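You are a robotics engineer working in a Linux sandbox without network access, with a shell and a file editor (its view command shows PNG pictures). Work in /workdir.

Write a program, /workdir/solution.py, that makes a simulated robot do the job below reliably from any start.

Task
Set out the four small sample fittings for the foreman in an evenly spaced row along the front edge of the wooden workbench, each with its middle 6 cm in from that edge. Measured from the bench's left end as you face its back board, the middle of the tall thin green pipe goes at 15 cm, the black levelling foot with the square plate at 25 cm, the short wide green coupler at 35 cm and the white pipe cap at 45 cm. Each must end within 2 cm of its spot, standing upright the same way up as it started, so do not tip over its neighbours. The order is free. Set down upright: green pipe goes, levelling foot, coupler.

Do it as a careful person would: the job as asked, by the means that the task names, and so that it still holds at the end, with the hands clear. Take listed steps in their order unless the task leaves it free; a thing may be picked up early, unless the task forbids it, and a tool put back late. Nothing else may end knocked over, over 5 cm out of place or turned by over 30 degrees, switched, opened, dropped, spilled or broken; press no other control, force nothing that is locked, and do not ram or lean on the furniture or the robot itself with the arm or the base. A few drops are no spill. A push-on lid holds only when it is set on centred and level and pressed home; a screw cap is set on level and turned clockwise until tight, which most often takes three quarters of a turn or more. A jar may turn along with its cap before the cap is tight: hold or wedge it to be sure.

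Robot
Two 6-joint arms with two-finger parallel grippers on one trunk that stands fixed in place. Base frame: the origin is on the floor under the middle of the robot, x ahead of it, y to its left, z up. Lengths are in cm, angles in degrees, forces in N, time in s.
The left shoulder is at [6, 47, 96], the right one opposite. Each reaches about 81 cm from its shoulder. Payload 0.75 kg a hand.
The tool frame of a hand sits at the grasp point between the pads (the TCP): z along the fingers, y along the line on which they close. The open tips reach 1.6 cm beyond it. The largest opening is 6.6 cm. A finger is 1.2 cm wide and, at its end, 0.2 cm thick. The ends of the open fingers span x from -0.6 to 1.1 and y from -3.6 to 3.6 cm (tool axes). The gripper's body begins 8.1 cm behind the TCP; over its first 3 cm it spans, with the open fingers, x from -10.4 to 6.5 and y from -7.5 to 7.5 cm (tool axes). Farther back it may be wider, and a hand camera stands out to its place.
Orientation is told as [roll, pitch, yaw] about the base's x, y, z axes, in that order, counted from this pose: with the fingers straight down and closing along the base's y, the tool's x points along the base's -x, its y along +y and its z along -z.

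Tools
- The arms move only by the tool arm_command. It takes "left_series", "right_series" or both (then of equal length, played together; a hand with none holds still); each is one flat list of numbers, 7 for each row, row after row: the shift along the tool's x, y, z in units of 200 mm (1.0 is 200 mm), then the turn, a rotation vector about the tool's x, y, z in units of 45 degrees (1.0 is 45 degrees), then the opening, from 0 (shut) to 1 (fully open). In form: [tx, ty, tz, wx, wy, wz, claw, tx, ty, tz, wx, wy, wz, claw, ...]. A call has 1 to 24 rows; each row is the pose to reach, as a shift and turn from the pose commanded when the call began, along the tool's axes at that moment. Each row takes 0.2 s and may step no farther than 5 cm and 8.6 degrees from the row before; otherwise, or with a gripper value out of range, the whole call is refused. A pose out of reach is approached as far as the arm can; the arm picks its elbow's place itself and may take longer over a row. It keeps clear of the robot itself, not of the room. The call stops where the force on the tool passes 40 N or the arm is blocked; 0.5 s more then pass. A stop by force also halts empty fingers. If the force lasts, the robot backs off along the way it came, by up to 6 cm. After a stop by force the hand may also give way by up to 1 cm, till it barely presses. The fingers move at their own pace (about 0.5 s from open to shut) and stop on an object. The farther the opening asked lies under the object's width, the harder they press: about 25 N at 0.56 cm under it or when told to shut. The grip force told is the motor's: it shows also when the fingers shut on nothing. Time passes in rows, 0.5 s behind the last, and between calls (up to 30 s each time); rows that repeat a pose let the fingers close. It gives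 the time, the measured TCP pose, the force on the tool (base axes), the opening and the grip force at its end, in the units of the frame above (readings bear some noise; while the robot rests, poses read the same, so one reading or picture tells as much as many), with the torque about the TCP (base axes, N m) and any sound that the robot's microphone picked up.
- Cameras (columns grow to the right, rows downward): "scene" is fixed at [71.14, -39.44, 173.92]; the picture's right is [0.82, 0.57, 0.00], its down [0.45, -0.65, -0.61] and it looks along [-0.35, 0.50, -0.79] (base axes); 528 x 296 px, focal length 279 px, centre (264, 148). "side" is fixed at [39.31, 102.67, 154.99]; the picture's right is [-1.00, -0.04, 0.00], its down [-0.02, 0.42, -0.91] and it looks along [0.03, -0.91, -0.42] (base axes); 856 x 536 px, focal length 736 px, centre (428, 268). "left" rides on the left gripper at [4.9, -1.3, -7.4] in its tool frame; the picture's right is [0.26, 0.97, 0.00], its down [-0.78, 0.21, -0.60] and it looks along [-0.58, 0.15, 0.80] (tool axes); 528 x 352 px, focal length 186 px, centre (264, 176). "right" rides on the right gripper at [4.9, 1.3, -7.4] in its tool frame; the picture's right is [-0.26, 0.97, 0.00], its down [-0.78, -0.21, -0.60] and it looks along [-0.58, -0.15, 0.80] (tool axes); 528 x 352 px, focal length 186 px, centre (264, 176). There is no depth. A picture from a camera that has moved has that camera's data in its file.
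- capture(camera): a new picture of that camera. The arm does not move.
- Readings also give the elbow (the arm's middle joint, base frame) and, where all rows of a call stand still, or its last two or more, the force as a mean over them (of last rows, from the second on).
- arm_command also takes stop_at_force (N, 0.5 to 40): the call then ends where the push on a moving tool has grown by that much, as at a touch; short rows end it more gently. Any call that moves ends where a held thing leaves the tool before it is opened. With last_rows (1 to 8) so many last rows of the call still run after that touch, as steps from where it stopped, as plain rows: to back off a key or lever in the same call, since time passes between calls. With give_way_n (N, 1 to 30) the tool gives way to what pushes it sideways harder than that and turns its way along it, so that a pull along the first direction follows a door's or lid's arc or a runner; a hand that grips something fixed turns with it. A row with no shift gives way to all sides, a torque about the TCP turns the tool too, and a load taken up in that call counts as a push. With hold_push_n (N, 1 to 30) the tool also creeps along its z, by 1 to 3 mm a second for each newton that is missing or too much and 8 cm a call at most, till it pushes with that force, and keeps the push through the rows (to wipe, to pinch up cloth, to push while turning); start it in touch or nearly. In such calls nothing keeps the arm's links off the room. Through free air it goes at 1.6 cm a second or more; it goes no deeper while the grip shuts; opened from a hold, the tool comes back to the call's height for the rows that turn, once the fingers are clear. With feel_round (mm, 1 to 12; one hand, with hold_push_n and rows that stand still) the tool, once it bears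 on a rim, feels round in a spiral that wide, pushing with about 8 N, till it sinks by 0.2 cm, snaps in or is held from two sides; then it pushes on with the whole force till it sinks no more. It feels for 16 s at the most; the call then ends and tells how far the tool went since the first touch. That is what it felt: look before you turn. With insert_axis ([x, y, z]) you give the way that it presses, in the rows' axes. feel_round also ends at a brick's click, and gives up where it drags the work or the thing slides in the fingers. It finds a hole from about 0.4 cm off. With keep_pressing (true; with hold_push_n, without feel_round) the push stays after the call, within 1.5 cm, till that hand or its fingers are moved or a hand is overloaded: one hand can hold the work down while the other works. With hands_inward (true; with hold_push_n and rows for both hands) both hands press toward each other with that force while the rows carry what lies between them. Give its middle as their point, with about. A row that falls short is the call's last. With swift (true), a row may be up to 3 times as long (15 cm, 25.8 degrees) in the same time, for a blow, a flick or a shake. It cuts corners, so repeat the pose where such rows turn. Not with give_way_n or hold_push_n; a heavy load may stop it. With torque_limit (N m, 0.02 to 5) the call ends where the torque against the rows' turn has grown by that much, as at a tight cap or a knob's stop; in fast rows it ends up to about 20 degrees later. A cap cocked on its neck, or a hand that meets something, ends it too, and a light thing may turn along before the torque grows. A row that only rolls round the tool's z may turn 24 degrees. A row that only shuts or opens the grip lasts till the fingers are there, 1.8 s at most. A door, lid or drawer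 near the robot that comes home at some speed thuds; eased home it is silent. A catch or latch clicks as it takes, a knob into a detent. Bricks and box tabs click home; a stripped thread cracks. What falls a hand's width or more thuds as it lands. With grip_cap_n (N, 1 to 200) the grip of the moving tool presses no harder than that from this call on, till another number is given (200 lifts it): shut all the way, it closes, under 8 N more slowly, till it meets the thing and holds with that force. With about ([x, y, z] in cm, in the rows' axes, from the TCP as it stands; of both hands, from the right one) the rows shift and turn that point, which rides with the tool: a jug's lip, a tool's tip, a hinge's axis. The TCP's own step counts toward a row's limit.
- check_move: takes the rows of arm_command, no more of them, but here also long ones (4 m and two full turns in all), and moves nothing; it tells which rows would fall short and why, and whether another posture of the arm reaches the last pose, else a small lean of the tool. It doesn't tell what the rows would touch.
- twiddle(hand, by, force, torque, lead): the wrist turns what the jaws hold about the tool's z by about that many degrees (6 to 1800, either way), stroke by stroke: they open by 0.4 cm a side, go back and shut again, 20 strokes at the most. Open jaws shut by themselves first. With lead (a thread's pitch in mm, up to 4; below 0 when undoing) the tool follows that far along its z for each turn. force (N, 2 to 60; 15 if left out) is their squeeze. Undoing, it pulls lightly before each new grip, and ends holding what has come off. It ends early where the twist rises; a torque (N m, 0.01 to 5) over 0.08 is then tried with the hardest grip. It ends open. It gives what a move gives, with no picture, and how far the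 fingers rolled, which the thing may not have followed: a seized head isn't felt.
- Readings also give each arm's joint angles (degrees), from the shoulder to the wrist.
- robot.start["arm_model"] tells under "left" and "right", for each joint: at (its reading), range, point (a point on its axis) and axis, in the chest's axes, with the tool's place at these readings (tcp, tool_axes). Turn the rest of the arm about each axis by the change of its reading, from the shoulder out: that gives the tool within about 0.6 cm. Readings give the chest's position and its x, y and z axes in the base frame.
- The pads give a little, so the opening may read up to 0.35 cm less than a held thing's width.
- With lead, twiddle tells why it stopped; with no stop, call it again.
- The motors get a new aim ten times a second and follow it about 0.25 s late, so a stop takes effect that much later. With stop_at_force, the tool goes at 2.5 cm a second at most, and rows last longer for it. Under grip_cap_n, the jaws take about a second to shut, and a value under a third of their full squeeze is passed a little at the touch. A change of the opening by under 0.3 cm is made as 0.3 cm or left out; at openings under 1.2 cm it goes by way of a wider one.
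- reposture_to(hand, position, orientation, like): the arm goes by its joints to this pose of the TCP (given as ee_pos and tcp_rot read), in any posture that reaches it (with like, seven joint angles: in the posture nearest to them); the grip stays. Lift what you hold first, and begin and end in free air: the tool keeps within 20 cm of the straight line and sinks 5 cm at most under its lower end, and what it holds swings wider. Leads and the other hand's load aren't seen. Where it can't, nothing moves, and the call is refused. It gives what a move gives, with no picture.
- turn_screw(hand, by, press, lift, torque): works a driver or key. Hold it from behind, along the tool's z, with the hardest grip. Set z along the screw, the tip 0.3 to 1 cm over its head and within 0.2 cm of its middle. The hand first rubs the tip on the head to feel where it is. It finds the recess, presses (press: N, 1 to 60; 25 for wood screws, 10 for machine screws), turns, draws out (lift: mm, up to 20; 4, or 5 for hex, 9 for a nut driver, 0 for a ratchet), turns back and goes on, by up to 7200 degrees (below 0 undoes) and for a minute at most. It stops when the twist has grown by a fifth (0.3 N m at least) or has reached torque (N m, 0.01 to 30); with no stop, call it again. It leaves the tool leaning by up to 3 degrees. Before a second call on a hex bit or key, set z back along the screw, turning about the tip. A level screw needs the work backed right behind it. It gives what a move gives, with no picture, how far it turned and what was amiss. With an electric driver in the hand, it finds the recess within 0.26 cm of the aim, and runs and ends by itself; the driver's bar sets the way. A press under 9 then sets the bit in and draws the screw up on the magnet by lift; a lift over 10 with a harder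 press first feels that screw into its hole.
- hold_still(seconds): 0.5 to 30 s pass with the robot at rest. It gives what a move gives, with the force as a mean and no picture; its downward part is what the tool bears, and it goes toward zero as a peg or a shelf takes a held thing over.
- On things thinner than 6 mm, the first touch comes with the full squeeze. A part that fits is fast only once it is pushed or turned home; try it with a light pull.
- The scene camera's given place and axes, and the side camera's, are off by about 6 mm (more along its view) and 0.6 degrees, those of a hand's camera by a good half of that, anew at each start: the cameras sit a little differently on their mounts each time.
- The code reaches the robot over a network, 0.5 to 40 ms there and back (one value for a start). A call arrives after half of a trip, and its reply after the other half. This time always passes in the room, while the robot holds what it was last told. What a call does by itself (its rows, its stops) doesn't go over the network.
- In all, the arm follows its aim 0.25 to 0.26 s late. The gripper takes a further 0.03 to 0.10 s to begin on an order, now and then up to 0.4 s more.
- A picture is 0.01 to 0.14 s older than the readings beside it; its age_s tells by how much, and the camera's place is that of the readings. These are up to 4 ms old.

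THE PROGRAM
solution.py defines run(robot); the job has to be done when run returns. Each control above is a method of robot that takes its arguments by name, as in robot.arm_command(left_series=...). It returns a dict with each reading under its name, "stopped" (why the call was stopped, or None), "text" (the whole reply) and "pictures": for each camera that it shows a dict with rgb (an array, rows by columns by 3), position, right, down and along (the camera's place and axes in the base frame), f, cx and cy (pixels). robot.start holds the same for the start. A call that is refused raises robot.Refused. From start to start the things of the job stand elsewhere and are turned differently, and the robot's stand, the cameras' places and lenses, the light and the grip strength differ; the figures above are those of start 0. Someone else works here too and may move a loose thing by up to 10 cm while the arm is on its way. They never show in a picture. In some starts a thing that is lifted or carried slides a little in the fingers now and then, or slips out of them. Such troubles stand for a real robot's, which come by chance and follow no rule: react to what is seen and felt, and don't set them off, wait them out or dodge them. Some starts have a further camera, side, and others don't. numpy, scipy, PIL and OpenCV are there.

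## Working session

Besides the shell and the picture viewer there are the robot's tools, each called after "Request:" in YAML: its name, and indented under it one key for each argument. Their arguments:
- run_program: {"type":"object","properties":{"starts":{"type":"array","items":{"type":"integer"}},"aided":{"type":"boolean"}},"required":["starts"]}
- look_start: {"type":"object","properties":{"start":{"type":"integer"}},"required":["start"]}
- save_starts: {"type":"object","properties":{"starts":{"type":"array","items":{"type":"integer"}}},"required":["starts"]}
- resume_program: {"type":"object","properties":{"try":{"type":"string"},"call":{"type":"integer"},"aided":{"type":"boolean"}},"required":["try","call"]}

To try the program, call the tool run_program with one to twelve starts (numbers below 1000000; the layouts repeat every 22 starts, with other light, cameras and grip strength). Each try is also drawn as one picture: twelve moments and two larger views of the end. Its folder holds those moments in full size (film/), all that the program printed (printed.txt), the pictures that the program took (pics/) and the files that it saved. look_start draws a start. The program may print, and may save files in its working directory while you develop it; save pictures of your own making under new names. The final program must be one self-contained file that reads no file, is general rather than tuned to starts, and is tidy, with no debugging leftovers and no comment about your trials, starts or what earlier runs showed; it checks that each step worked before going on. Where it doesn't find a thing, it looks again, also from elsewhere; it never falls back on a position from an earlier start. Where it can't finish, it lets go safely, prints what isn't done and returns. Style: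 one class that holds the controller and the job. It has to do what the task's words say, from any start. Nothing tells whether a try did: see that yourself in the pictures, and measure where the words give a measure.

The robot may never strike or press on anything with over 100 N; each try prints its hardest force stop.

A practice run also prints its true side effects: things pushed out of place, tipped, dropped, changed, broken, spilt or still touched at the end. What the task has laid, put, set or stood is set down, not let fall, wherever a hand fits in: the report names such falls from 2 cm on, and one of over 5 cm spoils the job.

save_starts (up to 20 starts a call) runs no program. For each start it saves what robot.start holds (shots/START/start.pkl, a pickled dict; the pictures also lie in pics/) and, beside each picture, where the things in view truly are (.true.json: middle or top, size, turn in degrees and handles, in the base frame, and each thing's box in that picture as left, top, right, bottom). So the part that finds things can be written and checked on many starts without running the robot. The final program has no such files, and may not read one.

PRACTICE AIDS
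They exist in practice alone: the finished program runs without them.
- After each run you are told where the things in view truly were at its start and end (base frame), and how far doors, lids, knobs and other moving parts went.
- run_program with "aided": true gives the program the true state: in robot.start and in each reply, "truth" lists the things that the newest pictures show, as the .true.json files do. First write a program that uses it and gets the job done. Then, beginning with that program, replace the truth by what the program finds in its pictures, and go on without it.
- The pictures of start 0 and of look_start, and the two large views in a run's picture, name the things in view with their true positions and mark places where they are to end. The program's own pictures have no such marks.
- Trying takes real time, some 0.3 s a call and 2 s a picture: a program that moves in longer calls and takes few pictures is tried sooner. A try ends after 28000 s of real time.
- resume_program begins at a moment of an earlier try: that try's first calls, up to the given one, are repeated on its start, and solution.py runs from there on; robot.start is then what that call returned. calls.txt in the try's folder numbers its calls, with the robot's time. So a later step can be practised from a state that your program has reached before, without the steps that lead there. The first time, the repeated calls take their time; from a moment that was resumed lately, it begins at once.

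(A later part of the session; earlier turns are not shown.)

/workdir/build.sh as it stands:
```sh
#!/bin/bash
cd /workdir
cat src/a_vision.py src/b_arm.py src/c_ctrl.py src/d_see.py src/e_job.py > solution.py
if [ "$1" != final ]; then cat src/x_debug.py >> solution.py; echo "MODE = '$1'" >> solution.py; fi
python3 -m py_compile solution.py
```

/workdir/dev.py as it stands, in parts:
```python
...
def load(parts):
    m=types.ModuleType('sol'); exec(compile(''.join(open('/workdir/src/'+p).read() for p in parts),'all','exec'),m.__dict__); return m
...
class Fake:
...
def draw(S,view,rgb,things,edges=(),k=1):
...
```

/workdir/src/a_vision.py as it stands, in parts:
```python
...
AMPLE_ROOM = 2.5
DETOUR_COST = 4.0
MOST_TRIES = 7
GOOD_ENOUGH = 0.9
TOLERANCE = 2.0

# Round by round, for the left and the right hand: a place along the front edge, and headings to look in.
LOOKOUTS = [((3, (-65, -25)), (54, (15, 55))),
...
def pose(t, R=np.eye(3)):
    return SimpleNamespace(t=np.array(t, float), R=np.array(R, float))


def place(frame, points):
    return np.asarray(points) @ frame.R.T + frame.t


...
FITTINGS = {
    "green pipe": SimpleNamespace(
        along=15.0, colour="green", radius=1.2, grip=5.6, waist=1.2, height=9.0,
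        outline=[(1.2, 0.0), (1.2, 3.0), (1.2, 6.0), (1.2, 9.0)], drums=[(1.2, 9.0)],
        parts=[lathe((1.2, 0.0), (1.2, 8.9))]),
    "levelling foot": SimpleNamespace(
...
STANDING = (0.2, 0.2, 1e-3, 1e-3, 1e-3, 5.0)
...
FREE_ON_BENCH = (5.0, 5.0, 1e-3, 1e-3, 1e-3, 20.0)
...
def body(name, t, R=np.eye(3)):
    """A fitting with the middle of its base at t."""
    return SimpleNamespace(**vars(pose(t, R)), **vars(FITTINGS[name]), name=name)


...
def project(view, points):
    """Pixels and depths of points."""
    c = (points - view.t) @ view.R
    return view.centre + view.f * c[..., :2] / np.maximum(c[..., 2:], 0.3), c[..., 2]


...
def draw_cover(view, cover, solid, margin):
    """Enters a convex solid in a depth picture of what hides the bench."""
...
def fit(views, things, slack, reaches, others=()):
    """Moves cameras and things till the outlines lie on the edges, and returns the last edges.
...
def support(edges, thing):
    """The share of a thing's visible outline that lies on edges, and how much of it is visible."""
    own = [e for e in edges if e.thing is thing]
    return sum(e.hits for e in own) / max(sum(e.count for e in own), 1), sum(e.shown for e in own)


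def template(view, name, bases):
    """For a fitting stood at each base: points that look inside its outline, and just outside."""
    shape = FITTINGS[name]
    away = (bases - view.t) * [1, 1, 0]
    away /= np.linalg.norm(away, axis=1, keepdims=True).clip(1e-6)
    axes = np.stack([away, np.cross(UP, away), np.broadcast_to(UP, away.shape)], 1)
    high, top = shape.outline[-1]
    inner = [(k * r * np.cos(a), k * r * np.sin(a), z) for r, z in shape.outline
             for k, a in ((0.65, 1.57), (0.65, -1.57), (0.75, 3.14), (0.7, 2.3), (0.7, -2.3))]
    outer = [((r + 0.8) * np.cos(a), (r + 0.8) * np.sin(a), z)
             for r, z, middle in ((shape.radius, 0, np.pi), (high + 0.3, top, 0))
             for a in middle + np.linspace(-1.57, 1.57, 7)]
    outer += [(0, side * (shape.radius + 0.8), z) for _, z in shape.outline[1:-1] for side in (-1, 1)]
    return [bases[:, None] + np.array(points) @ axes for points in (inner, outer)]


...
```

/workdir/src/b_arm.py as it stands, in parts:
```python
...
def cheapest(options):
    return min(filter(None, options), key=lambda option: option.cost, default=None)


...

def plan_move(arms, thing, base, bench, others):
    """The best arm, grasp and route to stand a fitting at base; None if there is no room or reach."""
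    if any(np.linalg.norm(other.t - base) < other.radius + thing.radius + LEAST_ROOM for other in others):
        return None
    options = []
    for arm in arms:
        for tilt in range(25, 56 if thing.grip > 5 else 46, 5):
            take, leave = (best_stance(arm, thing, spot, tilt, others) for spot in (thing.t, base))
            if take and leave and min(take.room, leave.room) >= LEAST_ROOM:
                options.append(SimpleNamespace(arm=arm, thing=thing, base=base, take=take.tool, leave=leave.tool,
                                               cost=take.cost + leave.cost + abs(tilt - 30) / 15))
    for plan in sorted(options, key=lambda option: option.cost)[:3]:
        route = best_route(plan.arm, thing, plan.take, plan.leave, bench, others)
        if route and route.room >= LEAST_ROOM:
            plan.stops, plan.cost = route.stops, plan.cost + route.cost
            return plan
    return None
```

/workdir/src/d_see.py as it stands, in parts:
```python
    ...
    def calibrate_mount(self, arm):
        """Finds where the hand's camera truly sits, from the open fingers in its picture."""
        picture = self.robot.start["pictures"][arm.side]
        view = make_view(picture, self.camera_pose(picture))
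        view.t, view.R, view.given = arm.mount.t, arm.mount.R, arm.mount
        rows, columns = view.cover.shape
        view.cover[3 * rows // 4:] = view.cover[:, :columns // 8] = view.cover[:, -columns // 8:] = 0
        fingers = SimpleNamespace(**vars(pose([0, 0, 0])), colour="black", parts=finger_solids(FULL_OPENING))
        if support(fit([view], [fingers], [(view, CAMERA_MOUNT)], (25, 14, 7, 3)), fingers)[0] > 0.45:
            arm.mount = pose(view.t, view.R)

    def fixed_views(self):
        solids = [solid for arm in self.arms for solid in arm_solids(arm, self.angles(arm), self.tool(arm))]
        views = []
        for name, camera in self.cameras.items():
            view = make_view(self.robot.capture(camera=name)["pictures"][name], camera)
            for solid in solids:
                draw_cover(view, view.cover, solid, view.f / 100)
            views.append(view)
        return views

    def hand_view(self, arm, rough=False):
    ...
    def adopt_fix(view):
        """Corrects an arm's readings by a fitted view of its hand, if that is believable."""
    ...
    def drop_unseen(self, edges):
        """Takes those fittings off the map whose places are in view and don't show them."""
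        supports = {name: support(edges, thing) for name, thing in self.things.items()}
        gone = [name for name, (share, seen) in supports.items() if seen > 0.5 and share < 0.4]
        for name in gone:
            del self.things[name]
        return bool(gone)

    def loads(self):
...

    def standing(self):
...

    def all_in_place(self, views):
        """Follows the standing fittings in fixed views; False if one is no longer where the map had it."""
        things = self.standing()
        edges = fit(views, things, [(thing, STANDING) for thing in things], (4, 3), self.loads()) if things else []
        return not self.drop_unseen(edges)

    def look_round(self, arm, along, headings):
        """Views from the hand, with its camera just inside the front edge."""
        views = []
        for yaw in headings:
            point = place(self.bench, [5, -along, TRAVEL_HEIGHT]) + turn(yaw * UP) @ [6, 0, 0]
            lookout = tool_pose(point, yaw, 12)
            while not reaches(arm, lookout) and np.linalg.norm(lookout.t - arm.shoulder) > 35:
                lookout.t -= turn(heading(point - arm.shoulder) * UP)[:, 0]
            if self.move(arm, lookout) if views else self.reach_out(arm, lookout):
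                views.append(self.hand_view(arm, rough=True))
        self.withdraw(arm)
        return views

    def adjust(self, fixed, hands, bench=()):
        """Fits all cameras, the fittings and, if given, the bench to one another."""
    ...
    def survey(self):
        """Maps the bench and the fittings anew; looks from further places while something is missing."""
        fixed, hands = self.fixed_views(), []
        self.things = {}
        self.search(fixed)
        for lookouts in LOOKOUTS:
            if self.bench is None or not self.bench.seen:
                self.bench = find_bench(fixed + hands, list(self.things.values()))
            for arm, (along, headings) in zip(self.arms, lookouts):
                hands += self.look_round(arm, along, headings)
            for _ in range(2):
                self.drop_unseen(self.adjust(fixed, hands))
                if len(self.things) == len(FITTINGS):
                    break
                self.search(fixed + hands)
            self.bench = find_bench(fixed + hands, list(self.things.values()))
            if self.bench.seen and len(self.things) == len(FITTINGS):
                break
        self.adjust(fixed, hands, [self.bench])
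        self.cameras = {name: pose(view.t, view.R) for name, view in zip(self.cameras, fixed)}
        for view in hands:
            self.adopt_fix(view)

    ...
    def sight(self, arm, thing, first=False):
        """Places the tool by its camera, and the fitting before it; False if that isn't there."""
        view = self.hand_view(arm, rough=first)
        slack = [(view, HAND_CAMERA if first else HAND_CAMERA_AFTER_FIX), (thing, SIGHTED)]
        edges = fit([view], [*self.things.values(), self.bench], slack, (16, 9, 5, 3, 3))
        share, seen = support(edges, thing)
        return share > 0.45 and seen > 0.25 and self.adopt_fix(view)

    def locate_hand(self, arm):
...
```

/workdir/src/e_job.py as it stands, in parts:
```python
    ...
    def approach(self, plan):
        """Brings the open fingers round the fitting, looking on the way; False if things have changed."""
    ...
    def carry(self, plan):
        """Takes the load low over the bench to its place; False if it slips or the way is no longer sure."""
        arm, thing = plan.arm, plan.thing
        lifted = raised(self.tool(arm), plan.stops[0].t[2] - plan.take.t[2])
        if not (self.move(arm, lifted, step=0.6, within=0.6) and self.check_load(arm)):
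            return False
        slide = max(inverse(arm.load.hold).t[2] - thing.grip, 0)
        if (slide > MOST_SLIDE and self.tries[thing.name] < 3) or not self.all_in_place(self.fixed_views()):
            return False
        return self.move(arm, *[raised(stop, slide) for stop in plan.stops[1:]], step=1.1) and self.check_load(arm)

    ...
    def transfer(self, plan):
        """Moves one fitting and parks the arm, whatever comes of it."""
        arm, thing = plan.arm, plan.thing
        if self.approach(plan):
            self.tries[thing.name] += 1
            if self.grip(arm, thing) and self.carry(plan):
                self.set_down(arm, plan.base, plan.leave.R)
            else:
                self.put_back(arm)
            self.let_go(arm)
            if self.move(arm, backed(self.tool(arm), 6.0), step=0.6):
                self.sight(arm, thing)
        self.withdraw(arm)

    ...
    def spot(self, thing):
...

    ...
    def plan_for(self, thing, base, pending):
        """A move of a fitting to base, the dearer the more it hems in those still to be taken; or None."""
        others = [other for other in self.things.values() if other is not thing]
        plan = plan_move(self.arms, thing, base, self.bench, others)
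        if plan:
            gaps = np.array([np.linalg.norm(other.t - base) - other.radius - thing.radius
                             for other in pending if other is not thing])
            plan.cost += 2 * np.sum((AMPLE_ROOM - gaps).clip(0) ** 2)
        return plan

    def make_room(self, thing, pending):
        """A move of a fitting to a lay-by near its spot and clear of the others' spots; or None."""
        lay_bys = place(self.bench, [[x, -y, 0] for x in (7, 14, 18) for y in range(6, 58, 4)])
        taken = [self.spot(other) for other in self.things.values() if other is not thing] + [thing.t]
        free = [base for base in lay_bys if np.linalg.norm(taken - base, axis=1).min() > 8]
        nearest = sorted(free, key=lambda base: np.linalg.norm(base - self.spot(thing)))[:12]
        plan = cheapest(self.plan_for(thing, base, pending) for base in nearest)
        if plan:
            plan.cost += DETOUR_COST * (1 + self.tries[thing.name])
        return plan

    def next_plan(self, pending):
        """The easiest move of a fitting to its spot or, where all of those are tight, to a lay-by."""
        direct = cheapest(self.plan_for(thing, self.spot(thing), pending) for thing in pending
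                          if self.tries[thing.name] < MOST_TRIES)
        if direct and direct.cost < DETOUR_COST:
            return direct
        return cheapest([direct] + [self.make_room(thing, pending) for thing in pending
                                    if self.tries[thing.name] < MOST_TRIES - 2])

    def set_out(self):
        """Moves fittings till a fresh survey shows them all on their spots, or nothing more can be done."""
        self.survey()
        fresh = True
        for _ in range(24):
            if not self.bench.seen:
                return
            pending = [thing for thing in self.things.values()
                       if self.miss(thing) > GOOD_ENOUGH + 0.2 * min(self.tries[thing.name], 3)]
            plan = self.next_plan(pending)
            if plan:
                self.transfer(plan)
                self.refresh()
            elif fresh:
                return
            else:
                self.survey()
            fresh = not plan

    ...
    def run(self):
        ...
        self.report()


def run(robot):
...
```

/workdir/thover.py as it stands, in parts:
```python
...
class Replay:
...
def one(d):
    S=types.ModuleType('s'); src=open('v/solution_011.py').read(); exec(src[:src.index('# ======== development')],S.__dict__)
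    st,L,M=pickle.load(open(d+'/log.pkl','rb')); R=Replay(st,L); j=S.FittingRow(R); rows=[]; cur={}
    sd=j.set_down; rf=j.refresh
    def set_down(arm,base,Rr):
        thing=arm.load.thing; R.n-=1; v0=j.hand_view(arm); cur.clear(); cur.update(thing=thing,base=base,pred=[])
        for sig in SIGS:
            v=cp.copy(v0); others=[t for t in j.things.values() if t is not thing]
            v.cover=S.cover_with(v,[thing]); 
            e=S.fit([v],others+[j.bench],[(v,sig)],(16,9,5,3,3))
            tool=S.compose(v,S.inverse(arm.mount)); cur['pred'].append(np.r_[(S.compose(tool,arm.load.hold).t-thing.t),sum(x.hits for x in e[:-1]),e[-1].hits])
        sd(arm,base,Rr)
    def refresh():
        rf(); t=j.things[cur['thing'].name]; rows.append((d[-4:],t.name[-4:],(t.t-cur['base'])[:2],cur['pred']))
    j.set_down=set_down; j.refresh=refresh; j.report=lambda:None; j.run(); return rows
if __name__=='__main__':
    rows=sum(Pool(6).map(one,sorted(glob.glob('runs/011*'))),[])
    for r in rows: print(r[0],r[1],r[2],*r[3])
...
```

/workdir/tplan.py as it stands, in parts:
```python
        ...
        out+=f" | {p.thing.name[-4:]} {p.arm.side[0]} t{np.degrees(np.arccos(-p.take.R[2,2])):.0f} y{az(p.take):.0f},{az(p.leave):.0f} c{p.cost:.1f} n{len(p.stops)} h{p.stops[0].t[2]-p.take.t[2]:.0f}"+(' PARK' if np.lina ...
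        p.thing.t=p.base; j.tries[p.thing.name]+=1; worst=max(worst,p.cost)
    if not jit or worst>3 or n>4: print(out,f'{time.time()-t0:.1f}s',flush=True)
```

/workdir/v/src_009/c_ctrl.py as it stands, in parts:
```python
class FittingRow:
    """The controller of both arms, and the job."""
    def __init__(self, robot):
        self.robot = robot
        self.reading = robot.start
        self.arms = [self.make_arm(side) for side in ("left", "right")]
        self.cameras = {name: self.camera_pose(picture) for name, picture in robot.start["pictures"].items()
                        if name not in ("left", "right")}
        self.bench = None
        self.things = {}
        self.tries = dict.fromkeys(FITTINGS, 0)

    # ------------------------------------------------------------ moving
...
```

```bash
cd /workdir && grep -A22 "EMU moved green pipe" runs/012_start0/dbg.txt | cut -c1-190; echo; grep -A24 "EMU moved green pipe" runs/012_start14/dbg.txt | cut -c1-210
```

```text
EMU moved green pipe [ 0.16 -3.    0.  ] x
20 50s move l True to [ 58.25  23.12 105.  ] err [-0.02  0.2  -0.03] [ 0.8 -0.1  0.4] F [-15.8, 6.2, -4.2] w 6.6
21 50s all_in_place True [('foot', 1.0, 1.0), ('pipe', 0.56, 1.0), (' cap', 0.72, 1.0), ('pler', 0.87, 1.0)]
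22 50s sight True ('pipe', 0.94, 1.0) shift [-0.17  2.28 -0.16] twist [-2.6  3.8 -1.3] at [63.04 20.29] true [63.4, 17.6, 94.5]
23 51s move l True to [ 59.86  21.74 101.66] err [0.09 0.15 0.02] [ 0.  -0.1  0.3] F [-17.2, 8.5, -3.0] w 6.6
24 51s sight True ('pipe', 0.95, 1.0) shift [-0.15  2.35 -0.28] twist [-2.5  3.8 -1.6] at [62.97 20.12] true [63.4, 17.6, 94.5]
25 53s move l True to [61.15 20.95 99.06] err [0.11 0.05 0.01] [ 0.  -0.4  0. ] F [-15.4, 8.1, -2.6] w 6.6
26 53s all_in_place True [('foot', 1.0, 1.0), ('pipe', 0.6, 1.0), (' cap', 0.75, 1.0), ('pler', 0.91, 1.0)]
27 53s sight True ('pipe', 0.96, 1.0) shift [-0.12  2.36 -0.36] twist [-2.4  3.8 -1.7] at [62.98 20.02] true [63.4, 17.6, 94.5]
28 54s move l True to [61.48 20.71 98.46] err [-0.09  0.09 -0.08] [ 0.2  0.1 -0.1] F [-18.1, 9.3, -4.2] w 6.6
29 56s move l True to [62.52 20.23 96.47] err [ 0.11 -0.11  0.02] [-0.1  0.  -0. ] F [-20.2, 9.8, -2.6] w 6.6
30 57s move l True to [62.98 20.02 95.6 ] err [ 0.03 -0.06  0.18] [-0.2 -0.4 -0.1] F [-10.3, 6.3, 0.5] w 6.6
30 57s approach True
31 59s grip True w 2.35 f 24.0 hold (array([2.92, 0.  , 4.79]), array([-0.5 , -0.  , -0.86]))
32 60s move l True to [63.05 19.92 97.81] err [-0.15  0.05 -0.16] [ 0.2  0.4 -0.1] F [1.2, -0.3, -7.5] w 2.35
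33 60s check_load True ('pipe', 0.47, 0.75) w 2.35 hold [ 2.8  -0.06  4.72] [-0.51  0.   -0.86] base [62.81 19.95 92.16] true [[63.3, 17.7, 96.5], 0]
34 60s all_in_place True [('foot', 1.0, 1.0), ('pipe', 0.0, 0), (' cap', 0.75, 1.0), ('pler', 0.91, 1.0)]
35 65s move l True to [45.91 15.2  97.8 ] err [ 0.01 -0.01 -0.14] [ 0.3 -0.1  0.3] F [12.9, -11.8, 0.6] w 2.35
36 65s check_load True ('pipe', 0.47, 0.72) w 2.35 hold [ 2.79 -0.07  4.72] [-0.51  0.   -0.86] base [45.84 15.2  92.18] true [[46.3, 12.9, 96.6], 0]
37 65s locate_hand shift [-0.03  2.25 -0.04] twist [-2.4  2.5 -1.2]
38 67s move l True to [45.95 15.24 97.18] err [-0.01  0.02 -0.09] [-0.  -0.1  0. ] F [-0.1, -1.7, 5.4] w 2.35
39 67s locate_hand shift [-0.25  1.11 -0.39] twist [0.8 1.9 0.8]
40 68s move l True to [45.95 15.24 96.68] err [-0.02  0.08 -0.07] [ 0.1  0.3 -0. ] F [11.2, -7.6, -3.1] w 2.35

EMU moved green pipe [-0.94 -1.77  0.  ] x
62 106s move l True to [ 58.12  18.95 105.  ] err [-0.6  -0.25  0.76] [ 0.4 -0.2 -0. ] F [-22.7, 12.4, -8.6] w 6.57
63 106s all_in_place True [('foot', 0.0, 0.0), ('pipe', 0.66, 1.0), ('pler', 1.0, 1.0), (' cap', 0.97, 1.0)]
64 106s sight True ('pipe', 0.86, 1.0) shift [ 1.03  1.05 -0.06] twist [-7.5  1.6  0.9] at [62.3  17.01] true [61.7, 14.3, 94.5]
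65 108s move l True to [ 59.22  18.67 101.66] err [0.23 0.22 0.15] [ 0.2 -0.3  0.4] F [4.6, -2.1, 8.0] w 6.57
66 108s sight True ('pipe', 0.64, 1.0) shift [ 0.85  1.25 -0.2 ] twist [-7.7  3.1  1.8] at [62.24 17.25] true [61.7, 14.3, 94.5]
67 110s move l True to [60.48 18.19 99.06] err [-0.1   0.14  0.08] [ 0.1 -0.1 -0.3] F [2.0, -1.0, 6.2] w 6.57
68 110s all_in_place True [('foot', 0.0, 0.0), ('pipe', 0.43, 0.73), ('pler', 1.0, 1.0), (' cap', 1.0, 0.19)]
69 110s sight True ('pipe', 0.66, 1.0) shift [ 0.78  1.33 -0.1 ] twist [-6.8  3.8  2.4] at [62.29 17.11] true [61.7, 14.3, 94.5]
70 111s move l True to [60.83 17.9  98.46] err [ 0.13 -0.04  0.13] [-0.2 -0.5  0. ] F [-3.5, 2.6, 3.4] w 6.57
71 113s move l True to [61.85 17.35 96.47] err [ 0.03 -0.05 -0.17] [ 0.  -0.1  0.1] F [-23.2, 13.0, -5.3] w 6.57
72 114s move l True to [62.29 17.11 95.6 ] err [-0.03  0.12  0.06] [0.2 0.2 0. ] F [-23.2, 10.4, -2.5] w 6.57
72 114s approach True
73 116s grip True w 2.36 f 31.6 hold (array([2.82, 0.  , 4.93]), array([-0.5 , -0.  , -0.87]))
74 118s move l True to [62.38 17.29 97.88] err [-0.09  0.01 -0.27] [-0.1  0.6 -0.1] F [-1.2, 0.2, -10.1] w 2.36
75 118s check_load True ('pipe', 0.44, 0.71) w 2.36 hold [2.49 0.12 5.07] [-0.58 -0.02 -0.82] base [62.59 17.21 91.97] true [[61.9, 14.6, 96.5], 1]
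76 118s all_in_place True [('foot', 0.0, 0.0), ('pipe', 0.0, 0), ('pler', 1.0, 1.0), (' cap', 0.0, 0.0)]
77 122s move l True to [46.18 15.41 97.8 ] err [ 0.   -0.06 -0.  ] [ 0.1 -0.   0.3] F [18.1, -11.0, 0.4] w 2.36
78 122s check_load True ('pipe', 0.44, 0.74) w 2.36 hold [2.48 0.13 5.06] [-0.57 -0.03 -0.82] base [46.56 15.23 92.17] true [[45.6, 12.5, 96.6], 0]
79 122s locate_hand shift [ 0.08  0.22 -0.72] twist [-3.6  2.5  1.4]
80 124s move l True to [45.56 15.94 97.28] err [ 0.05 -0.01 -0.  ] [0.2 0.3 0. ] F [16.3, -12.2, 0.0] w 2.36
81 124s locate_hand shift [-0.47 -0.59  0.07] twist [-2.6 -0.4  4.4]
82 125s move l True to [45.56 15.94 96.78] err [ 0.01  0.02 -0.11] [ 0.4 -0.2 -0.1] F [-13.9, 9.1, -4.4] w 2.36
83 126s move l True to [45.56 15.94 96.48] err [ 0.06 -0.    0.04] [-0.4 -0.1  0.3] F [1.9, -1.8, 6.4] w 2.36
84 127s move l True to [45.56 15.94 96.18] err [0.07 0.07 0.15] [-0.1 -0.3  0.3] F [3.5, -0.1, 7.3] w 2.36
```

```bash
cd /workdir && python3 - <<'E'
p='/workdir/src/d_see.py'; s=open(p).read()
old=s[s.index('    def all_in_place('):s.index('    def look_round(')]
new='''    def trace(self, views, thing, share):
        """Follows a fitting if it matches clearly better a little way off; True if it did."""
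        trial = body(thing.name, thing.t, thing.R)
        others = [other for other in self.things.values() if other is not thing]
        better, seen = support(fit(views, [trial], [(trial, FREE_ON_BENCH)], (10, 6, 4, 3), others), trial)
        shifted = seen > 0.5 and better > max(share + 0.15, 0.7) and np.linalg.norm(trial.t - thing.t) > 0.7
        if shifted:
            thing.t, thing.R = trial.t, trial.R
        return shifted

    def all_in_place(self, views):
        """Follows the standing fittings in fixed views; False if one is no longer where the map had it."""
        things = self.standing()
        if not things:
            return True
        edges = fit(views, things, [(thing, STANDING) for thing in things], (4, 3), self.loads())
        shifted = [thing for thing in things if self.trace(views, thing, support(edges, thing)[0])]
        gone = self.drop_unseen([e for e in edges if all(e.thing is not thing for thing in shifted)])
        return not (shifted or gone)

'''
open(p,'w').write(s.replace(old,new))
E
cat > ttrace.py <<'E'
from dev import *
import glob,copy as cp
from multiprocessing import Pool
from thover import Replay
S2=load(['a_vision.py','b_arm.py','c_ctrl.py','d_see.py','e_job.py'])
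def one(d):
    S=types.ModuleType('s'); src=open(d+'/solution.py').read(); exec(src[:src.index('# ======== development')],S.__dict__)
    st,L,M=pickle.load(open(d+'/log.pkl','rb')); R=Replay(st,L); j=S.FittingRow(R); rows=[]; aip=j.all_in_place; rng=np.random.default_rng(1)
    k=S2.FittingRow(Fake(st))
    def hook(views):
        r=aip(views)
        for nv in (1,2):
            for mag in (0,1.2,2,3):
                k.things=cp.deepcopy(j.things); k.bench=j.bench; n=list(k.things)[rng.integers(4)]; a=rng.uniform(0,6.3)
                k.things[n].t=k.things[n].t+mag*np.array([np.cos(a),np.sin(a),0])
                ok=k.all_in_place(views[:nv]); err=max(np.linalg.norm(t.t-j.things[m].t) for m,t in k.things.items())
                seen=S2.support(S2.fit(views[:nv],[x:=cp.deepcopy(j.things[n])],[(x,S2.STANDING)],(3,)),x)[1]
                rows.append((nv,mag,ok,err,len(k.things),seen))
        return r
    j.all_in_place=hook; j.report=lambda:None; j.run(); return rows
if __name__=='__main__':
    A=np.array(sum(Pool(2).map(one,sorted(glob.glob('runs/011*'))),[]))
    for nv in(1,2):
        for mag in (0,1.2,2,3):
            B=A[(A[:,0]==nv)&(A[:,1]==mag)&((A[:,5]>.6)|(mag==0))]; print(nv,mag,'n',len(B),'unflagged',int(B[:,2].sum()),'err if unflagged',np.sort(B[B[:,2]==1,3])[-5:],'err flagged',np.sort(B[B[:,2]==0,3])[-4:],'dropped',int((B[:,4]<4).sum()))
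E
time OMP_NUM_THREADS=1 python3 ttrace.py
```

```text
1 0 n 144 unflagged 140 err if unflagged [0.17 0.19 0.21 0.21 0.21] err flagged [0.08 0.09 0.1  0.23] dropped 4
1 1.2 n 131 unflagged 55 err if unflagged [0.73 0.75 0.83 1.   1.08] err flagged [0.36 0.37 0.5  0.73] dropped 15
1 2 n 136 unflagged 1 err if unflagged [1.86] err flagged [0.23 0.27 0.32 0.42] dropped 7
1 3 n 133 unflagged 0 err if unflagged [] err flagged [0.23 0.27 0.4  0.54] dropped 9
2 0 n 144 unflagged 144 err if unflagged [0.03 0.03 0.03 0.03 0.05] err flagged [] dropped 0
2 1.2 n 143 unflagged 134 err if unflagged [0.54 0.55 0.58 0.6  0.61] err flagged [0.02 0.03 0.06 0.18] dropped 3
2 2 n 144 unflagged 0 err if unflagged [] err flagged [0.05 0.06 0.07 0.08] dropped 0
2 3 n 144 unflagged 0 err if unflagged [] err flagged [0.08 0.09 0.14 0.28] dropped 14
real	1m36.468s
user	3m4.234s
sys	0m3.776s
```

```bash
cd /workdir && cat > tfalse.py <<'E'
from dev import *
import glob,copy as cp
from multiprocessing import Pool
from thover import Replay
S2=load(['a_vision.py','b_arm.py','c_ctrl.py','d_see.py','e_job.py'])
def one(d):
    S=types.ModuleType('s'); src=open(d+'/solution.py').read(); exec(src[:src.index('# ======== development')],S.__dict__)
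    st,L,M=pickle.load(open(d+'/log.pkl','rb')); R=Replay(st,L); j=S.FittingRow(R); rows=[]; aip=j.all_in_place
    def hook(views):
        r=aip(views)
        th=cp.deepcopy(list(j.things.values())); e=S2.fit(views[:1],th,[(t,S2.STANDING) for t in th],(4,3))
        for t in th:
            sh,seen=S2.support(e,t)
            if seen>.4 and sh<.5:
                im=draw(S2,views[0],L[R.n-2][2]['pictures']['scene']['rgb'],[t],k=4); u=(S2.project(views[0],t.t)[0]*4).astype(int)
                im=cv2.copyMakeBorder(im,150,150,150,150,0)[u[1]:u[1]+300,u[0]:u[0]+300]
                rows.append((f'{d[-4:]} {R.n} {t.name} {sh:.2f} {seen:.2f}',im))
        return r
    j.all_in_place=hook; j.report=lambda:None; j.run(); return rows
if __name__=='__main__':
    A=sum(Pool(2).map(one,sorted(glob.glob('runs/011*'))),[])
    for a in A: print(a[0])
    ims=[a[1] for a in A][:12]; ims+=[ims[0]*0]*(-len(ims)%4)
    cv2.imwrite('v/m2.png',np.vstack([np.hstack(ims[i:i+4]) for i in range(0,len(ims),4)]))
E
time OMP_NUM_THREADS=1 python3 tfalse.py
```

```text
1101 21 green coupler 0.41 1.00
1101 27 green coupler 0.41 1.00
1101 52 green coupler 0.41 1.00
1101 56 green coupler 0.41 1.00
1101 62 green coupler 0.38 1.00
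1101 87 green coupler 0.38 1.00
1101 91 green coupler 0.41 1.00
1101 97 green coupler 0.41 1.00
1101 121 green coupler 0.35 1.00
1101 124 green coupler 0.35 1.00
1101 130 green coupler 0.46 1.00
real	0m53.136s
user	1m41.195s
sys	0m2.599s
```

View /workdir/v/m2.png

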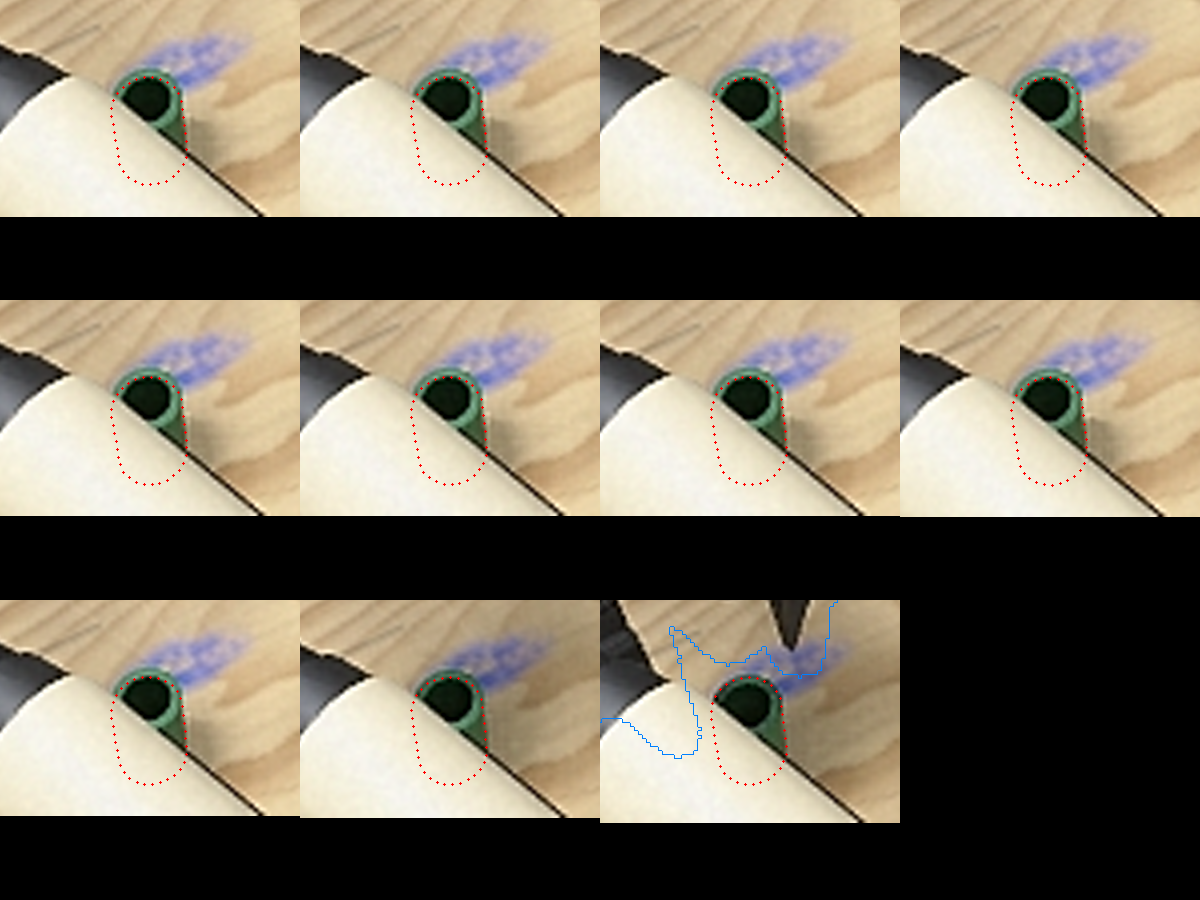

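```bash
cd /workdir && python3 - <<'E'
def sub(p,*pairs):
    s=open(p).read()
    for a,b in pairs:
        assert s.count(a)==1,(p,a,s.count(a))
        s=s.replace(a,b)
    open(p,'w').write(s)
sub('src/c_ctrl.py',('''        self.bench = None
        self.things = {}
        self.tries = dict.fromkeys(FITTINGS, 0)
''','''        self.blind_spots = {}
        self.bench = None
        self.things = {}
        self.tries = dict.fromkeys(FITTINGS, 0)
        self.moves = dict.fromkeys(FITTINGS, 0)
'''))
sub('src/d_see.py',('''            for solid in solids:
                draw_cover(view, view.cover, solid, view.f / 100)
''','''            for solid in solids:
                draw_cover(view, view.cover, solid, view.f / 100)
            for solid in self.blind_spots.get(name, ()):
                draw_cover(view, view.cover, view.t + 0.8 * (solid - view.t), 1)
'''),('''        fixed, hands = self.fixed_views(), []
        self.things = {}
''','''        self.things, self.blind_spots = {}, {}
        fixed, hands = self.fixed_views(), []
'''),('''        self.adjust(fixed, hands, [self.bench])
        self.cameras = {name: pose(view.t, view.R) for name, view in zip(self.cameras, fixed)}
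''','''        edges = self.adjust(fixed, hands, [self.bench])
        for name, view in zip(self.cameras, fixed):
            self.cameras[name] = pose(view.t, view.R)
            self.blind_spots[name] = blind_spots([e for e in edges if e.view is view], self.things.values())
'''),('''        """Places the tool by its camera, and the fitting before it; False if that isn't there."""
''','''        """Places the tool by its camera, and the fitting before it; if that isn't there, it leaves the map."""
'''),('''        return share > 0.45 and seen > 0.25 and self.adopt_fix(view)
''','''        there = share > 0.45 and seen > 0.25 and self.adopt_fix(view)
        if not there:
            self.things.pop(thing.name, None)
        return there
'''))
sub('src/a_vision.py',('''def template(view, name, bases):''','''def blind_spots(edges, things):
    """The solids of those fittings that a view ought to show, but that something else hides from it."""
    supports = [(thing, *support(edges, thing)) for thing in things]
    return [place(thing, part) for thing, share, seen in supports if seen > 0.3 and share < 0.6
            for part in thing.parts]


def template(view, name, bases):'''),('''MOST_TRIES = 7
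''',''),('''# Round by round, for the left''','''# Try by try, the lean of the fingers that is preferred for a fitting.
TILTS = (30, 30, 30, 40, 25, 35, 45, 30)

# Round by round, for the left'''))
sub('src/b_arm.py',('def plan_move(arms, thing, base, bench, others):','def plan_move(arms, thing, base, bench, others, best_tilt):'),('abs(tilt - 30)','abs(tilt - best_tilt)'))
sub('src/e_job.py',('plan = plan_move(self.arms, thing, base, self.bench, others)','plan = plan_move(self.arms, thing, base, self.bench, others, TILTS[self.tries[thing.name]])'),
('''plan.cost += 2 * np.sum((AMPLE_ROOM - gaps).clip(0) ** 2)''','''plan.cost += 2 * np.sum((AMPLE_ROOM - gaps).clip(0) ** 2) + 0.3 * self.tries[thing.name]'''),
('DETOUR_COST * (1 + self.tries[thing.name])','DETOUR_COST * (1 + self.moves[thing.name])'),
('''        direct = cheapest(self.plan_for(thing, self.spot(thing), pending) for thing in pending
                          if self.tries[thing.name] < MOST_TRIES)
''','''        pending = [thing for thing in pending if self.tries[thing.name] < len(TILTS)]
        direct = cheapest(self.plan_for(thing, self.spot(thing), pending) for thing in pending)
'''),('''        return cheapest([direct] + [self.make_room(thing, pending) for thing in pending
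                                    if self.tries[thing.name] < MOST_TRIES - 2])
''','''        return cheapest([direct] + [self.make_room(thing, pending) for thing in pending])
'''),('''        if self.approach(plan):
            self.tries[thing.name] += 1
''','''        self.tries[thing.name] += 1
        if self.approach(plan):
            self.moves[thing.name] += 1
'''),('self.tries[thing.name] < 3)','self.moves[thing.name] < 3)'),('0.2 * min(self.tries[thing.name], 3)','0.2 * min(self.moves[thing.name], 3)'),
('''        for _ in range(24):
            if not self.bench.seen:
                return
''','''        while self.bench.seen:
'''))
E
sed -i 's/j.tries\[p.thing.name\]+=1/j.tries[p.thing.name]+=1; j.moves[p.thing.name]+=1/' tplan.py; ./build.sh noside_slip; python3 tplan.py | grep "PARK\|STUCK"; sed -n '/def set_out/,/def clear_hands/p' src/e_job.py
```

```text
    def set_out(self):
        """Moves fittings till a fresh survey shows them all on their spots, or nothing more can be done."""
        self.survey()
        fresh = True
        while self.bench.seen:
            pending = [thing for thing in self.things.values()
                       if self.miss(thing) > GOOD_ENOUGH + 0.2 * min(self.moves[thing.name], 3)]
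            plan = self.next_plan(pending)
            if plan:
                self.transfer(plan)
                self.refresh()
            elif fresh:
                return
            else:
                self.survey()
            fresh = not plan

    def clear_hands(self):
```

Request:
run_program:
  starts: [1,2,3,5,8,10]
  aided: true

```text
start 1: the program ran to its end; ended at 322 s after 237 calls; force stops 0; side effects: none; picture: runs/013_start1/film.png
truly, at the start (base frame, cm): pipe stub middle [44.3, 3.9, 94.5], turned -151.0 degrees; levelling foot middle [45.6, -17.4, 93.7], turned 132.0 degrees; pipe coupler middle [61.2, -40.2, 92.1], turned -54.0 degrees; pipe cap middle [56.5, -23.9, 91.8], turned -19.0 degrees; drill driver chuck middle [66.9, -49.0, 111.7], turned to -0.0 degrees (shut 0.0, open 360.0); laser distance meter clear button middle [66.2, -13.6, 93.3], slid to -0.0 (shut 0.0, open 0.4)
truly, at the end (base frame, cm): pipe stub middle [41.1, -4.7, 94.5], turned -143.0 degrees; levelling foot middle [41.3, -14.7, 93.7], turned 134.0 degrees; pipe coupler middle [41.1, -24.7, 92.1], turned -34.0 degrees; pipe cap middle [40.9, -34.6, 91.8], turned -48.0 degrees
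truly, parts that move: drill driver chuck turns from 0 (shut) to 360 (open) degrees: -0 at the start, -0 to -0 on the way, -0 at the end; laser distance meter clear button slides from 0 (shut) to 4 (open) mm: -0 at the start, -0 to -0 on the way, -0 at the end; laser distance meter measure button slides from 0 (shut) to 4 (open) mm: -0 at the start, -0 to -0 on the way, -0 at the end; laser level switch turns from 0 (shut) to 50 (open) degrees: -0 at the start, -0 to -0 on the way, -0 at the end; drill driver trigger slides from 0 (shut) to 8 (open) mm: -0 at the start, -0 to -0 on the way, -0 at the end; drill driver direction switch slides from 0 (shut) to 12 (open) mm: 0 at the start, 0 to 0 on the way, 0 at the end; drill driver battery latch turns from 0 (shut) to 50 (open) degrees: 0 at the start, 0 to 0 on the way, 0 at the end; moisture meter power button slides from 0 (shut) to 4 (open) mm: -0 at the start, -0 to -0 on the way, -0 at the end
Done: the green pipe is 0.3 cm from its spot.
Done: the levelling foot is 0.3 cm from its spot.
Done: the green coupler is 0.1 cm from its spot.
Done: the pipe cap is 0.1 cm from its spot.

start 2: the program ran to its end; ended at 341 s after 253 calls; force stops 0; side effects: none; picture: runs/013_start2/film.png
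truly, at the start (base frame, cm): pipe stub middle [43.1, 3.0, 94.5], turned -23.0 degrees; levelling foot middle [44.0, -15.3, 93.7], turned 133.0 degrees; pipe coupler middle [52.6, -40.0, 92.1], turned -107.0 degrees; pipe cap middle [55.6, -29.5, 91.8], turned -14.0 degrees; drill driver chuck middle [66.9, -44.0, 111.7], turned to -0.0 degrees (shut 0.0, open 360.0); moisture meter power button middle [67.2, -21.3, 93.5], slid to -0.0 (shut 0.0, open 0.4); laser distance meter clear button middle [66.2, -8.6, 93.3], slid to -0.0 (shut 0.0, open 0.4); moisture meter middle [69.6, -20.9, 91.5], turned -80.0 degrees; drill driver trigger middle [72.4, -42.0, 106.6], slid to -0.0 (shut 0.0, open 0.8)
truly, at the end (base frame, cm): pipe stub middle [41.2, -0.2, 94.5], turned -23.0 degrees; levelling foot middle [41.2, -9.9, 93.7], turned 144.0 degrees; pipe coupler middle [41.3, -19.9, 92.1], turned -73.0 degrees; pipe cap middle [41.3, -29.9, 91.8], turned -19.0 degrees
truly, parts that move: drill driver chuck turns from 0 (shut) to 360 (open) degrees: -0 at the start, -0 to -0 on the way, -0 at the end; moisture meter power button slides from 0 (shut) to 4 (open) mm: -0 at the start, -0 to -0 on the way, -0 at the end; laser distance meter clear button slides from 0 (shut) to 4 (open) mm: -0 at the start, -0 to -0 on the way, -0 at the end; drill driver trigger slides from 0 (shut) to 8 (open) mm: -0 at the start, -0 to -0 on the way, -0 at the end; laser distance meter measure button slides from 0 (shut) to 4 (open) mm: -0 at the start, -0 to -0 on the way, -0 at the end; laser level switch turns from 0 (shut) to 50 (open) degrees: -0 at the start, -0 to -0 on the way, -0 at the end; drill driver direction switch slides from 0 (shut) to 12 (open) mm: 0 at the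 start, 0 to 0 on the way, 0 at the end; drill driver battery latch turns from 0 (shut) to 50 (open) degrees: 0 at the start, 0 to 0 on the way, 0 at the end
Done: the green pipe is 0.3 cm from its spot.
Done: the levelling foot is 0.2 cm from its spot.
Done: the green coupler is 0.3 cm from its spot.
Done: the pipe cap is 0.4 cm from its spot.

start 3: the program ran to its end; ended at 364 s after 250 calls; force stops 0; side effects: none; picture: runs/013_start3/film.png
truly, at the start (base frame, cm): pipe stub middle [40.0, -1.9, 94.5], turned -2.0 degrees; levelling foot middle [53.8, -13.4, 93.7], turned 44.0 degrees; pipe coupler middle [47.8, -37.9, 92.1], turned -144.0 degrees; pipe cap middle [53.7, -25.1, 91.8], turned -90.0 degrees; drill driver chuck middle [66.9, -44.0, 111.7], turned to -0.0 degrees (shut 0.0, open 360.0); moisture meter power button middle [67.2, -21.3, 93.5], slid to -0.0 (shut 0.0, open 0.4); drill driver trigger middle [72.4, -42.0, 106.6], slid to -0.0 (shut 0.0, open 0.8); drill driver battery latch middle [69.1, -43.1, 93.8], turned to 0.0 degrees (shut 0.0, open 50.0); moisture meter middle [69.6, -20.9, 91.5], turned -80.0 degrees; drill driver direction switch middle [74.4, -41.9, 108.5], slid to 0.0 (shut 0.0, open 1.2); drill driver middle [75.8, -40.7, 104.9], turned 110.0 degrees; laser distance meter clear button middle [66.2, -8.6, 93.3], slid to -0.0 (shut 0.0, open 0.4)
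truly, at the end (base frame, cm): pipe stub middle [41.3, -0.4, 94.5], turned 2.0 degrees; levelling foot middle [41.1, -9.6, 93.7], turned 53.0 degrees; pipe coupler middle [41.1, -18.8, 92.1], turned -79.0 degrees; pipe cap middle [41.5, -29.8, 91.8], turned -88.0 degrees
truly, parts that move: drill driver chuck turns from 0 (shut) to 360 (open) degrees: -0 at the start, -0 to -0 on the way, -0 at the end; moisture meter power button slides from 0 (shut) to 4 (open) mm: -0 at the start, -0 to -0 on the way, -0 at the end; drill driver trigger slides from 0 (shut) to 8 (open) mm: -0 at the start, -0 to -0 on the way, -0 at the end; drill driver battery latch turns from 0 (shut) to 50 (open) degrees: 0 at the start, 0 to 0 on the way, 0 at the end; drill driver direction switch slides from 0 (shut) to 12 (open) mm: 0 at the start, 0 to 0 on the way, 0 at the end; laser distance meter clear button slides from 0 (shut) to 4 (open) mm: -0 at the start, -0 to -0 on the way, -0 at the end; laser distance meter measure button slides from 0 (shut) to 4 (open) mm: -0 at the start, -0 to -0 on the way, -0 at the end; laser level switch turns from 0 (shut) to 50 (open) degrees: -0 at the start, -0 to -0 on the way, -0 at the end
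32 STOP stopped in row 17 (right hand): the held thing left the tool; the commanded pose is now th
Done: the green pipe is 0.5 cm from its spot.
Done: the levelling foot is 0.4 cm from its spot.
Done: the green coupler is 1.1 cm from its spot.
Done: the pipe cap is 0.5 cm from its spot.

start 5: the program ran to its end; ended at 363 s after 255 calls; force stops 0; side effects: none; picture: runs/013_start5/film.png
truly, at the start (base frame, cm): pipe stub middle [59.0, 7.5, 94.5], turned -27.0 degrees; levelling foot middle [45.7, -8.2, 93.7], turned 150.0 degrees; pipe coupler middle [50.5, -37.0, 92.1], turned 131.0 degrees; pipe cap middle [52.0, -28.4, 91.8], turned 64.0 degrees; drill driver chuck middle [66.9, -44.0, 111.7], turned to -0.0 degrees (shut 0.0, open 360.0); drill driver trigger middle [72.4, -42.0, 106.6], slid to -0.0 (shut 0.0, open 0.8); drill driver battery latch middle [69.1, -43.1, 93.8], turned to 0.0 degrees (shut 0.0, open 50.0); moisture meter power button middle [67.2, -21.3, 93.5], slid to -0.0 (shut 0.0, open 0.4); drill driver direction switch middle [74.4, -41.9, 108.5], slid to 0.0 (shut 0.0, open 1.2); drill driver middle [75.8, -40.7, 104.9], turned 110.0 degrees; moisture meter middle [69.6, -20.9, 91.5], turned -80.0 degrees; battery pack middle [75.0, -41.0, 92.6], turned 110.0 degrees; laser distance meter clear button middle [66.2, -8.6, 93.3], slid to -0.0 (shut 0.0, open 0.4)
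truly, at the end (base frame, cm): pipe stub middle [41.4, -0.4, 94.5], turned -19.0 degrees; levelling foot middle [41.4, -9.6, 93.7], turned 149.0 degrees; pipe coupler middle [41.1, -19.6, 92.1], turned 178.0 degrees; pipe cap middle [41.2, -29.5, 91.8], turned 64.0 degrees
truly, parts that move: drill driver chuck turns from 0 (shut) to 360 (open) degrees: -0 at the start, -0 to -0 on the way, -0 at the end; drill driver trigger slides from 0 (shut) to 8 (open) mm: -0 at the start, -0 to -0 on the way, -0 at the end; drill driver battery latch turns from 0 (shut) to 50 (open) degrees: 0 at the start, 0 to 0 on the way, 0 at the end; moisture meter power button slides from 0 (shut) to 4 (open) mm: -0 at the start, -0 to -0 on the way, -0 at the end; drill driver direction switch slides from 0 (shut) to 12 (open) mm: 0 at the start, 0 to 0 on the way, 0 at the end; laser distance meter clear button slides from 0 (shut) to 4 (open) mm: -0 at the start, -0 to -0 on the way, -0 at the end; laser distance meter measure button slides from 0 (shut) to 4 (open) mm: -0 at the start, -0 to -0 on the way, -0 at the end; laser level switch turns from 0 (shut) to 50 (open) degrees: -0 at the start, -0 to -0 on the way, -0 at the end
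Done: the green pipe is 0.6 cm from its spot.
Done: the levelling foot is 0.5 cm from its spot.
Done: the green coupler is 0.4 cm from its spot.
Done: the pipe cap is 0.5 cm from its spot.

start 8: the program ran to its end; ended at 390 s after 294 calls; force stops 0; side effects: none; picture: runs/013_start8/film.png
truly, at the start (base frame, cm): pipe stub middle [45.7, 5.8, 94.5], turned -89.0 degrees; levelling foot middle [44.9, -17.1, 93.7], turned -70.0 degrees; pipe coupler middle [63.5, -32.9, 92.1], turned 147.0 degrees; pipe cap middle [54.6, -31.0, 91.8], turned 142.0 degrees; drill driver chuck middle [66.9, -44.0, 111.7], turned to -0.0 degrees (shut 0.0, open 360.0); moisture meter power button middle [67.2, -21.3, 93.5], slid to -0.0 (shut 0.0, open 0.4)
truly, at the end (base frame, cm): pipe stub middle [41.4, -0.3, 94.5], turned -107.0 degrees; levelling foot middle [41.0, -9.5, 93.7], turned -90.0 degrees; pipe coupler middle [41.1, -19.7, 92.1], turned 161.0 degrees; pipe cap middle [41.2, -29.8, 91.8], turned 139.0 degrees
truly, parts that move: drill driver chuck turns from 0 (shut) to 360 (open) degrees: -0 at the start, -0 to -0 on the way, -0 at the end; moisture meter power button slides from 0 (shut) to 4 (open) mm: -0 at the start, -0 to -0 on the way, -0 at the end; laser distance meter clear button slides from 0 (shut) to 4 (open) mm: -0 at the start, -0 to -0 on the way, -0 at the end; laser distance meter measure button slides from 0 (shut) to 4 (open) mm: -0 at the start, -0 to -0 on the way, -0 at the end; drill driver trigger slides from 0 (shut) to 8 (open) mm: -0 at the start, -0 to -0 on the way, -0 at the end; drill driver direction switch slides from 0 (shut) to 12 (open) mm: 0 at the start, 0 to 0 on the way, 0 at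 the end; drill driver battery latch turns from 0 (shut) to 50 (open) degrees: 0 at the start, 0 to 0 on the way, 0 at the end; left screw slides from 0 (shut) to 31 (open) mm: 0 at the start, 0 to 0 on the way, 0 at the end
Done: the green pipe is 0.5 cm from its spot.
Done: the levelling foot is 0.4 cm from its spot.
Done: the green coupler is 0.2 cm from its spot.
Done: the pipe cap is 0.2 cm from its spot.

start 10: the program ran to its end; ended at 324 s after 225 calls; force stops 1, the hardest at 40 N; side effects: none; picture: runs/013_start10/film.png
truly, at the start (base frame, cm): pipe stub middle [60.5, 5.6, 94.5], turned 65.0 degrees; framing bench top top [78.0, -105.0, 90.0], turned -90.0 degrees; levelling foot middle [52.8, 1.4, 93.7], turned -101.0 degrees; pipe coupler middle [49.0, -27.4, 92.1], turned 3.0 degrees; pipe cap middle [55.7, -20.3, 91.8], turned 35.0 degrees; drill driver chuck middle [66.9, -44.0, 111.7], turned to -0.0 degrees (shut 0.0, open 360.0); drill driver trigger middle [72.4, -42.0, 106.6], slid to -0.0 (shut 0.0, open 0.8); moisture meter power button middle [67.2, -21.3, 93.5], slid to -0.0 (shut 0.0, open 0.4); drill driver battery latch middle [69.1, -43.1, 93.8], turned to 0.0 degrees (shut 0.0, open 50.0); drill driver direction switch middle [74.4, -41.9, 108.5], slid to 0.0 (shut 0.0, open 1.2); moisture meter middle [69.6, -20.9, 91.5], turned -80.0 degrees; drill driver middle [75.8, -40.7, 104.9], turned 110.0 degrees; laser distance meter clear button middle [66.2, -8.6, 93.3], slid to -0.0 (shut 0.0, open 0.4); battery pack middle [75.0, -41.0, 92.6], turned 110.0 degrees; laser distance meter measure button middle [69.2, -8.9, 93.3], slid to -0.0 (shut 0.0, open 0.4)
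truly, at the end (base frame, cm): pipe stub middle [41.4, -0.3, 94.5], turned 50.0 degrees; framing bench top top [78.0, -105.0, 90.0], turned -90.0 degrees; levelling foot middle [41.0, -10.3, 93.7], turned -117.0 degrees; pipe coupler middle [41.3, -19.6, 92.1], turned 17.0 degrees; pipe cap middle [41.2, -29.2, 91.8], turned 35.0 degrees
truly, parts that move: drill driver chuck turns from 0 (shut) to 360 (open) degrees: -0 at the start, -0 to -0 on the way, -0 at the end; drill driver trigger slides from 0 (shut) to 8 (open) mm: -0 at the start, -0 to -0 on the way, -0 at the end; moisture meter power button slides from 0 (shut) to 4 (open) mm: -0 at the start, -0 to -0 on the way, -0 at the end; drill driver battery latch turns from 0 (shut) to 50 (open) degrees: 0 at the start, 0 to 0 on the way, 0 at the end; drill driver direction switch slides from 0 (shut) to 12 (open) mm: 0 at the start, 0 to 0 on the way, 0 at the end; laser distance meter clear button slides from 0 (shut) to 4 (open) mm: -0 at the start, -0 to -0 on the way, -0 at the end; laser distance meter measure button slides from 0 (shut) to 4 (open) mm: -0 at the start, -0 to -0 on the way, -0 at the end; spare battery latch turns from 0 (shut) to 50 (open) degrees: -0 at the start, -0 to -0 on the way, -0 at the end
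134 STOP stopped in row 1 (left hand): the force on the tool passed its limit at 40 N (the readings
Done: the green pipe is 0.5 cm from its spot.
Done: the levelling foot is 0.4 cm from its spot.
Done: the green coupler is 0.4 cm from its spot.
Done: the pipe cap is 0.7 cm from its spot.
```

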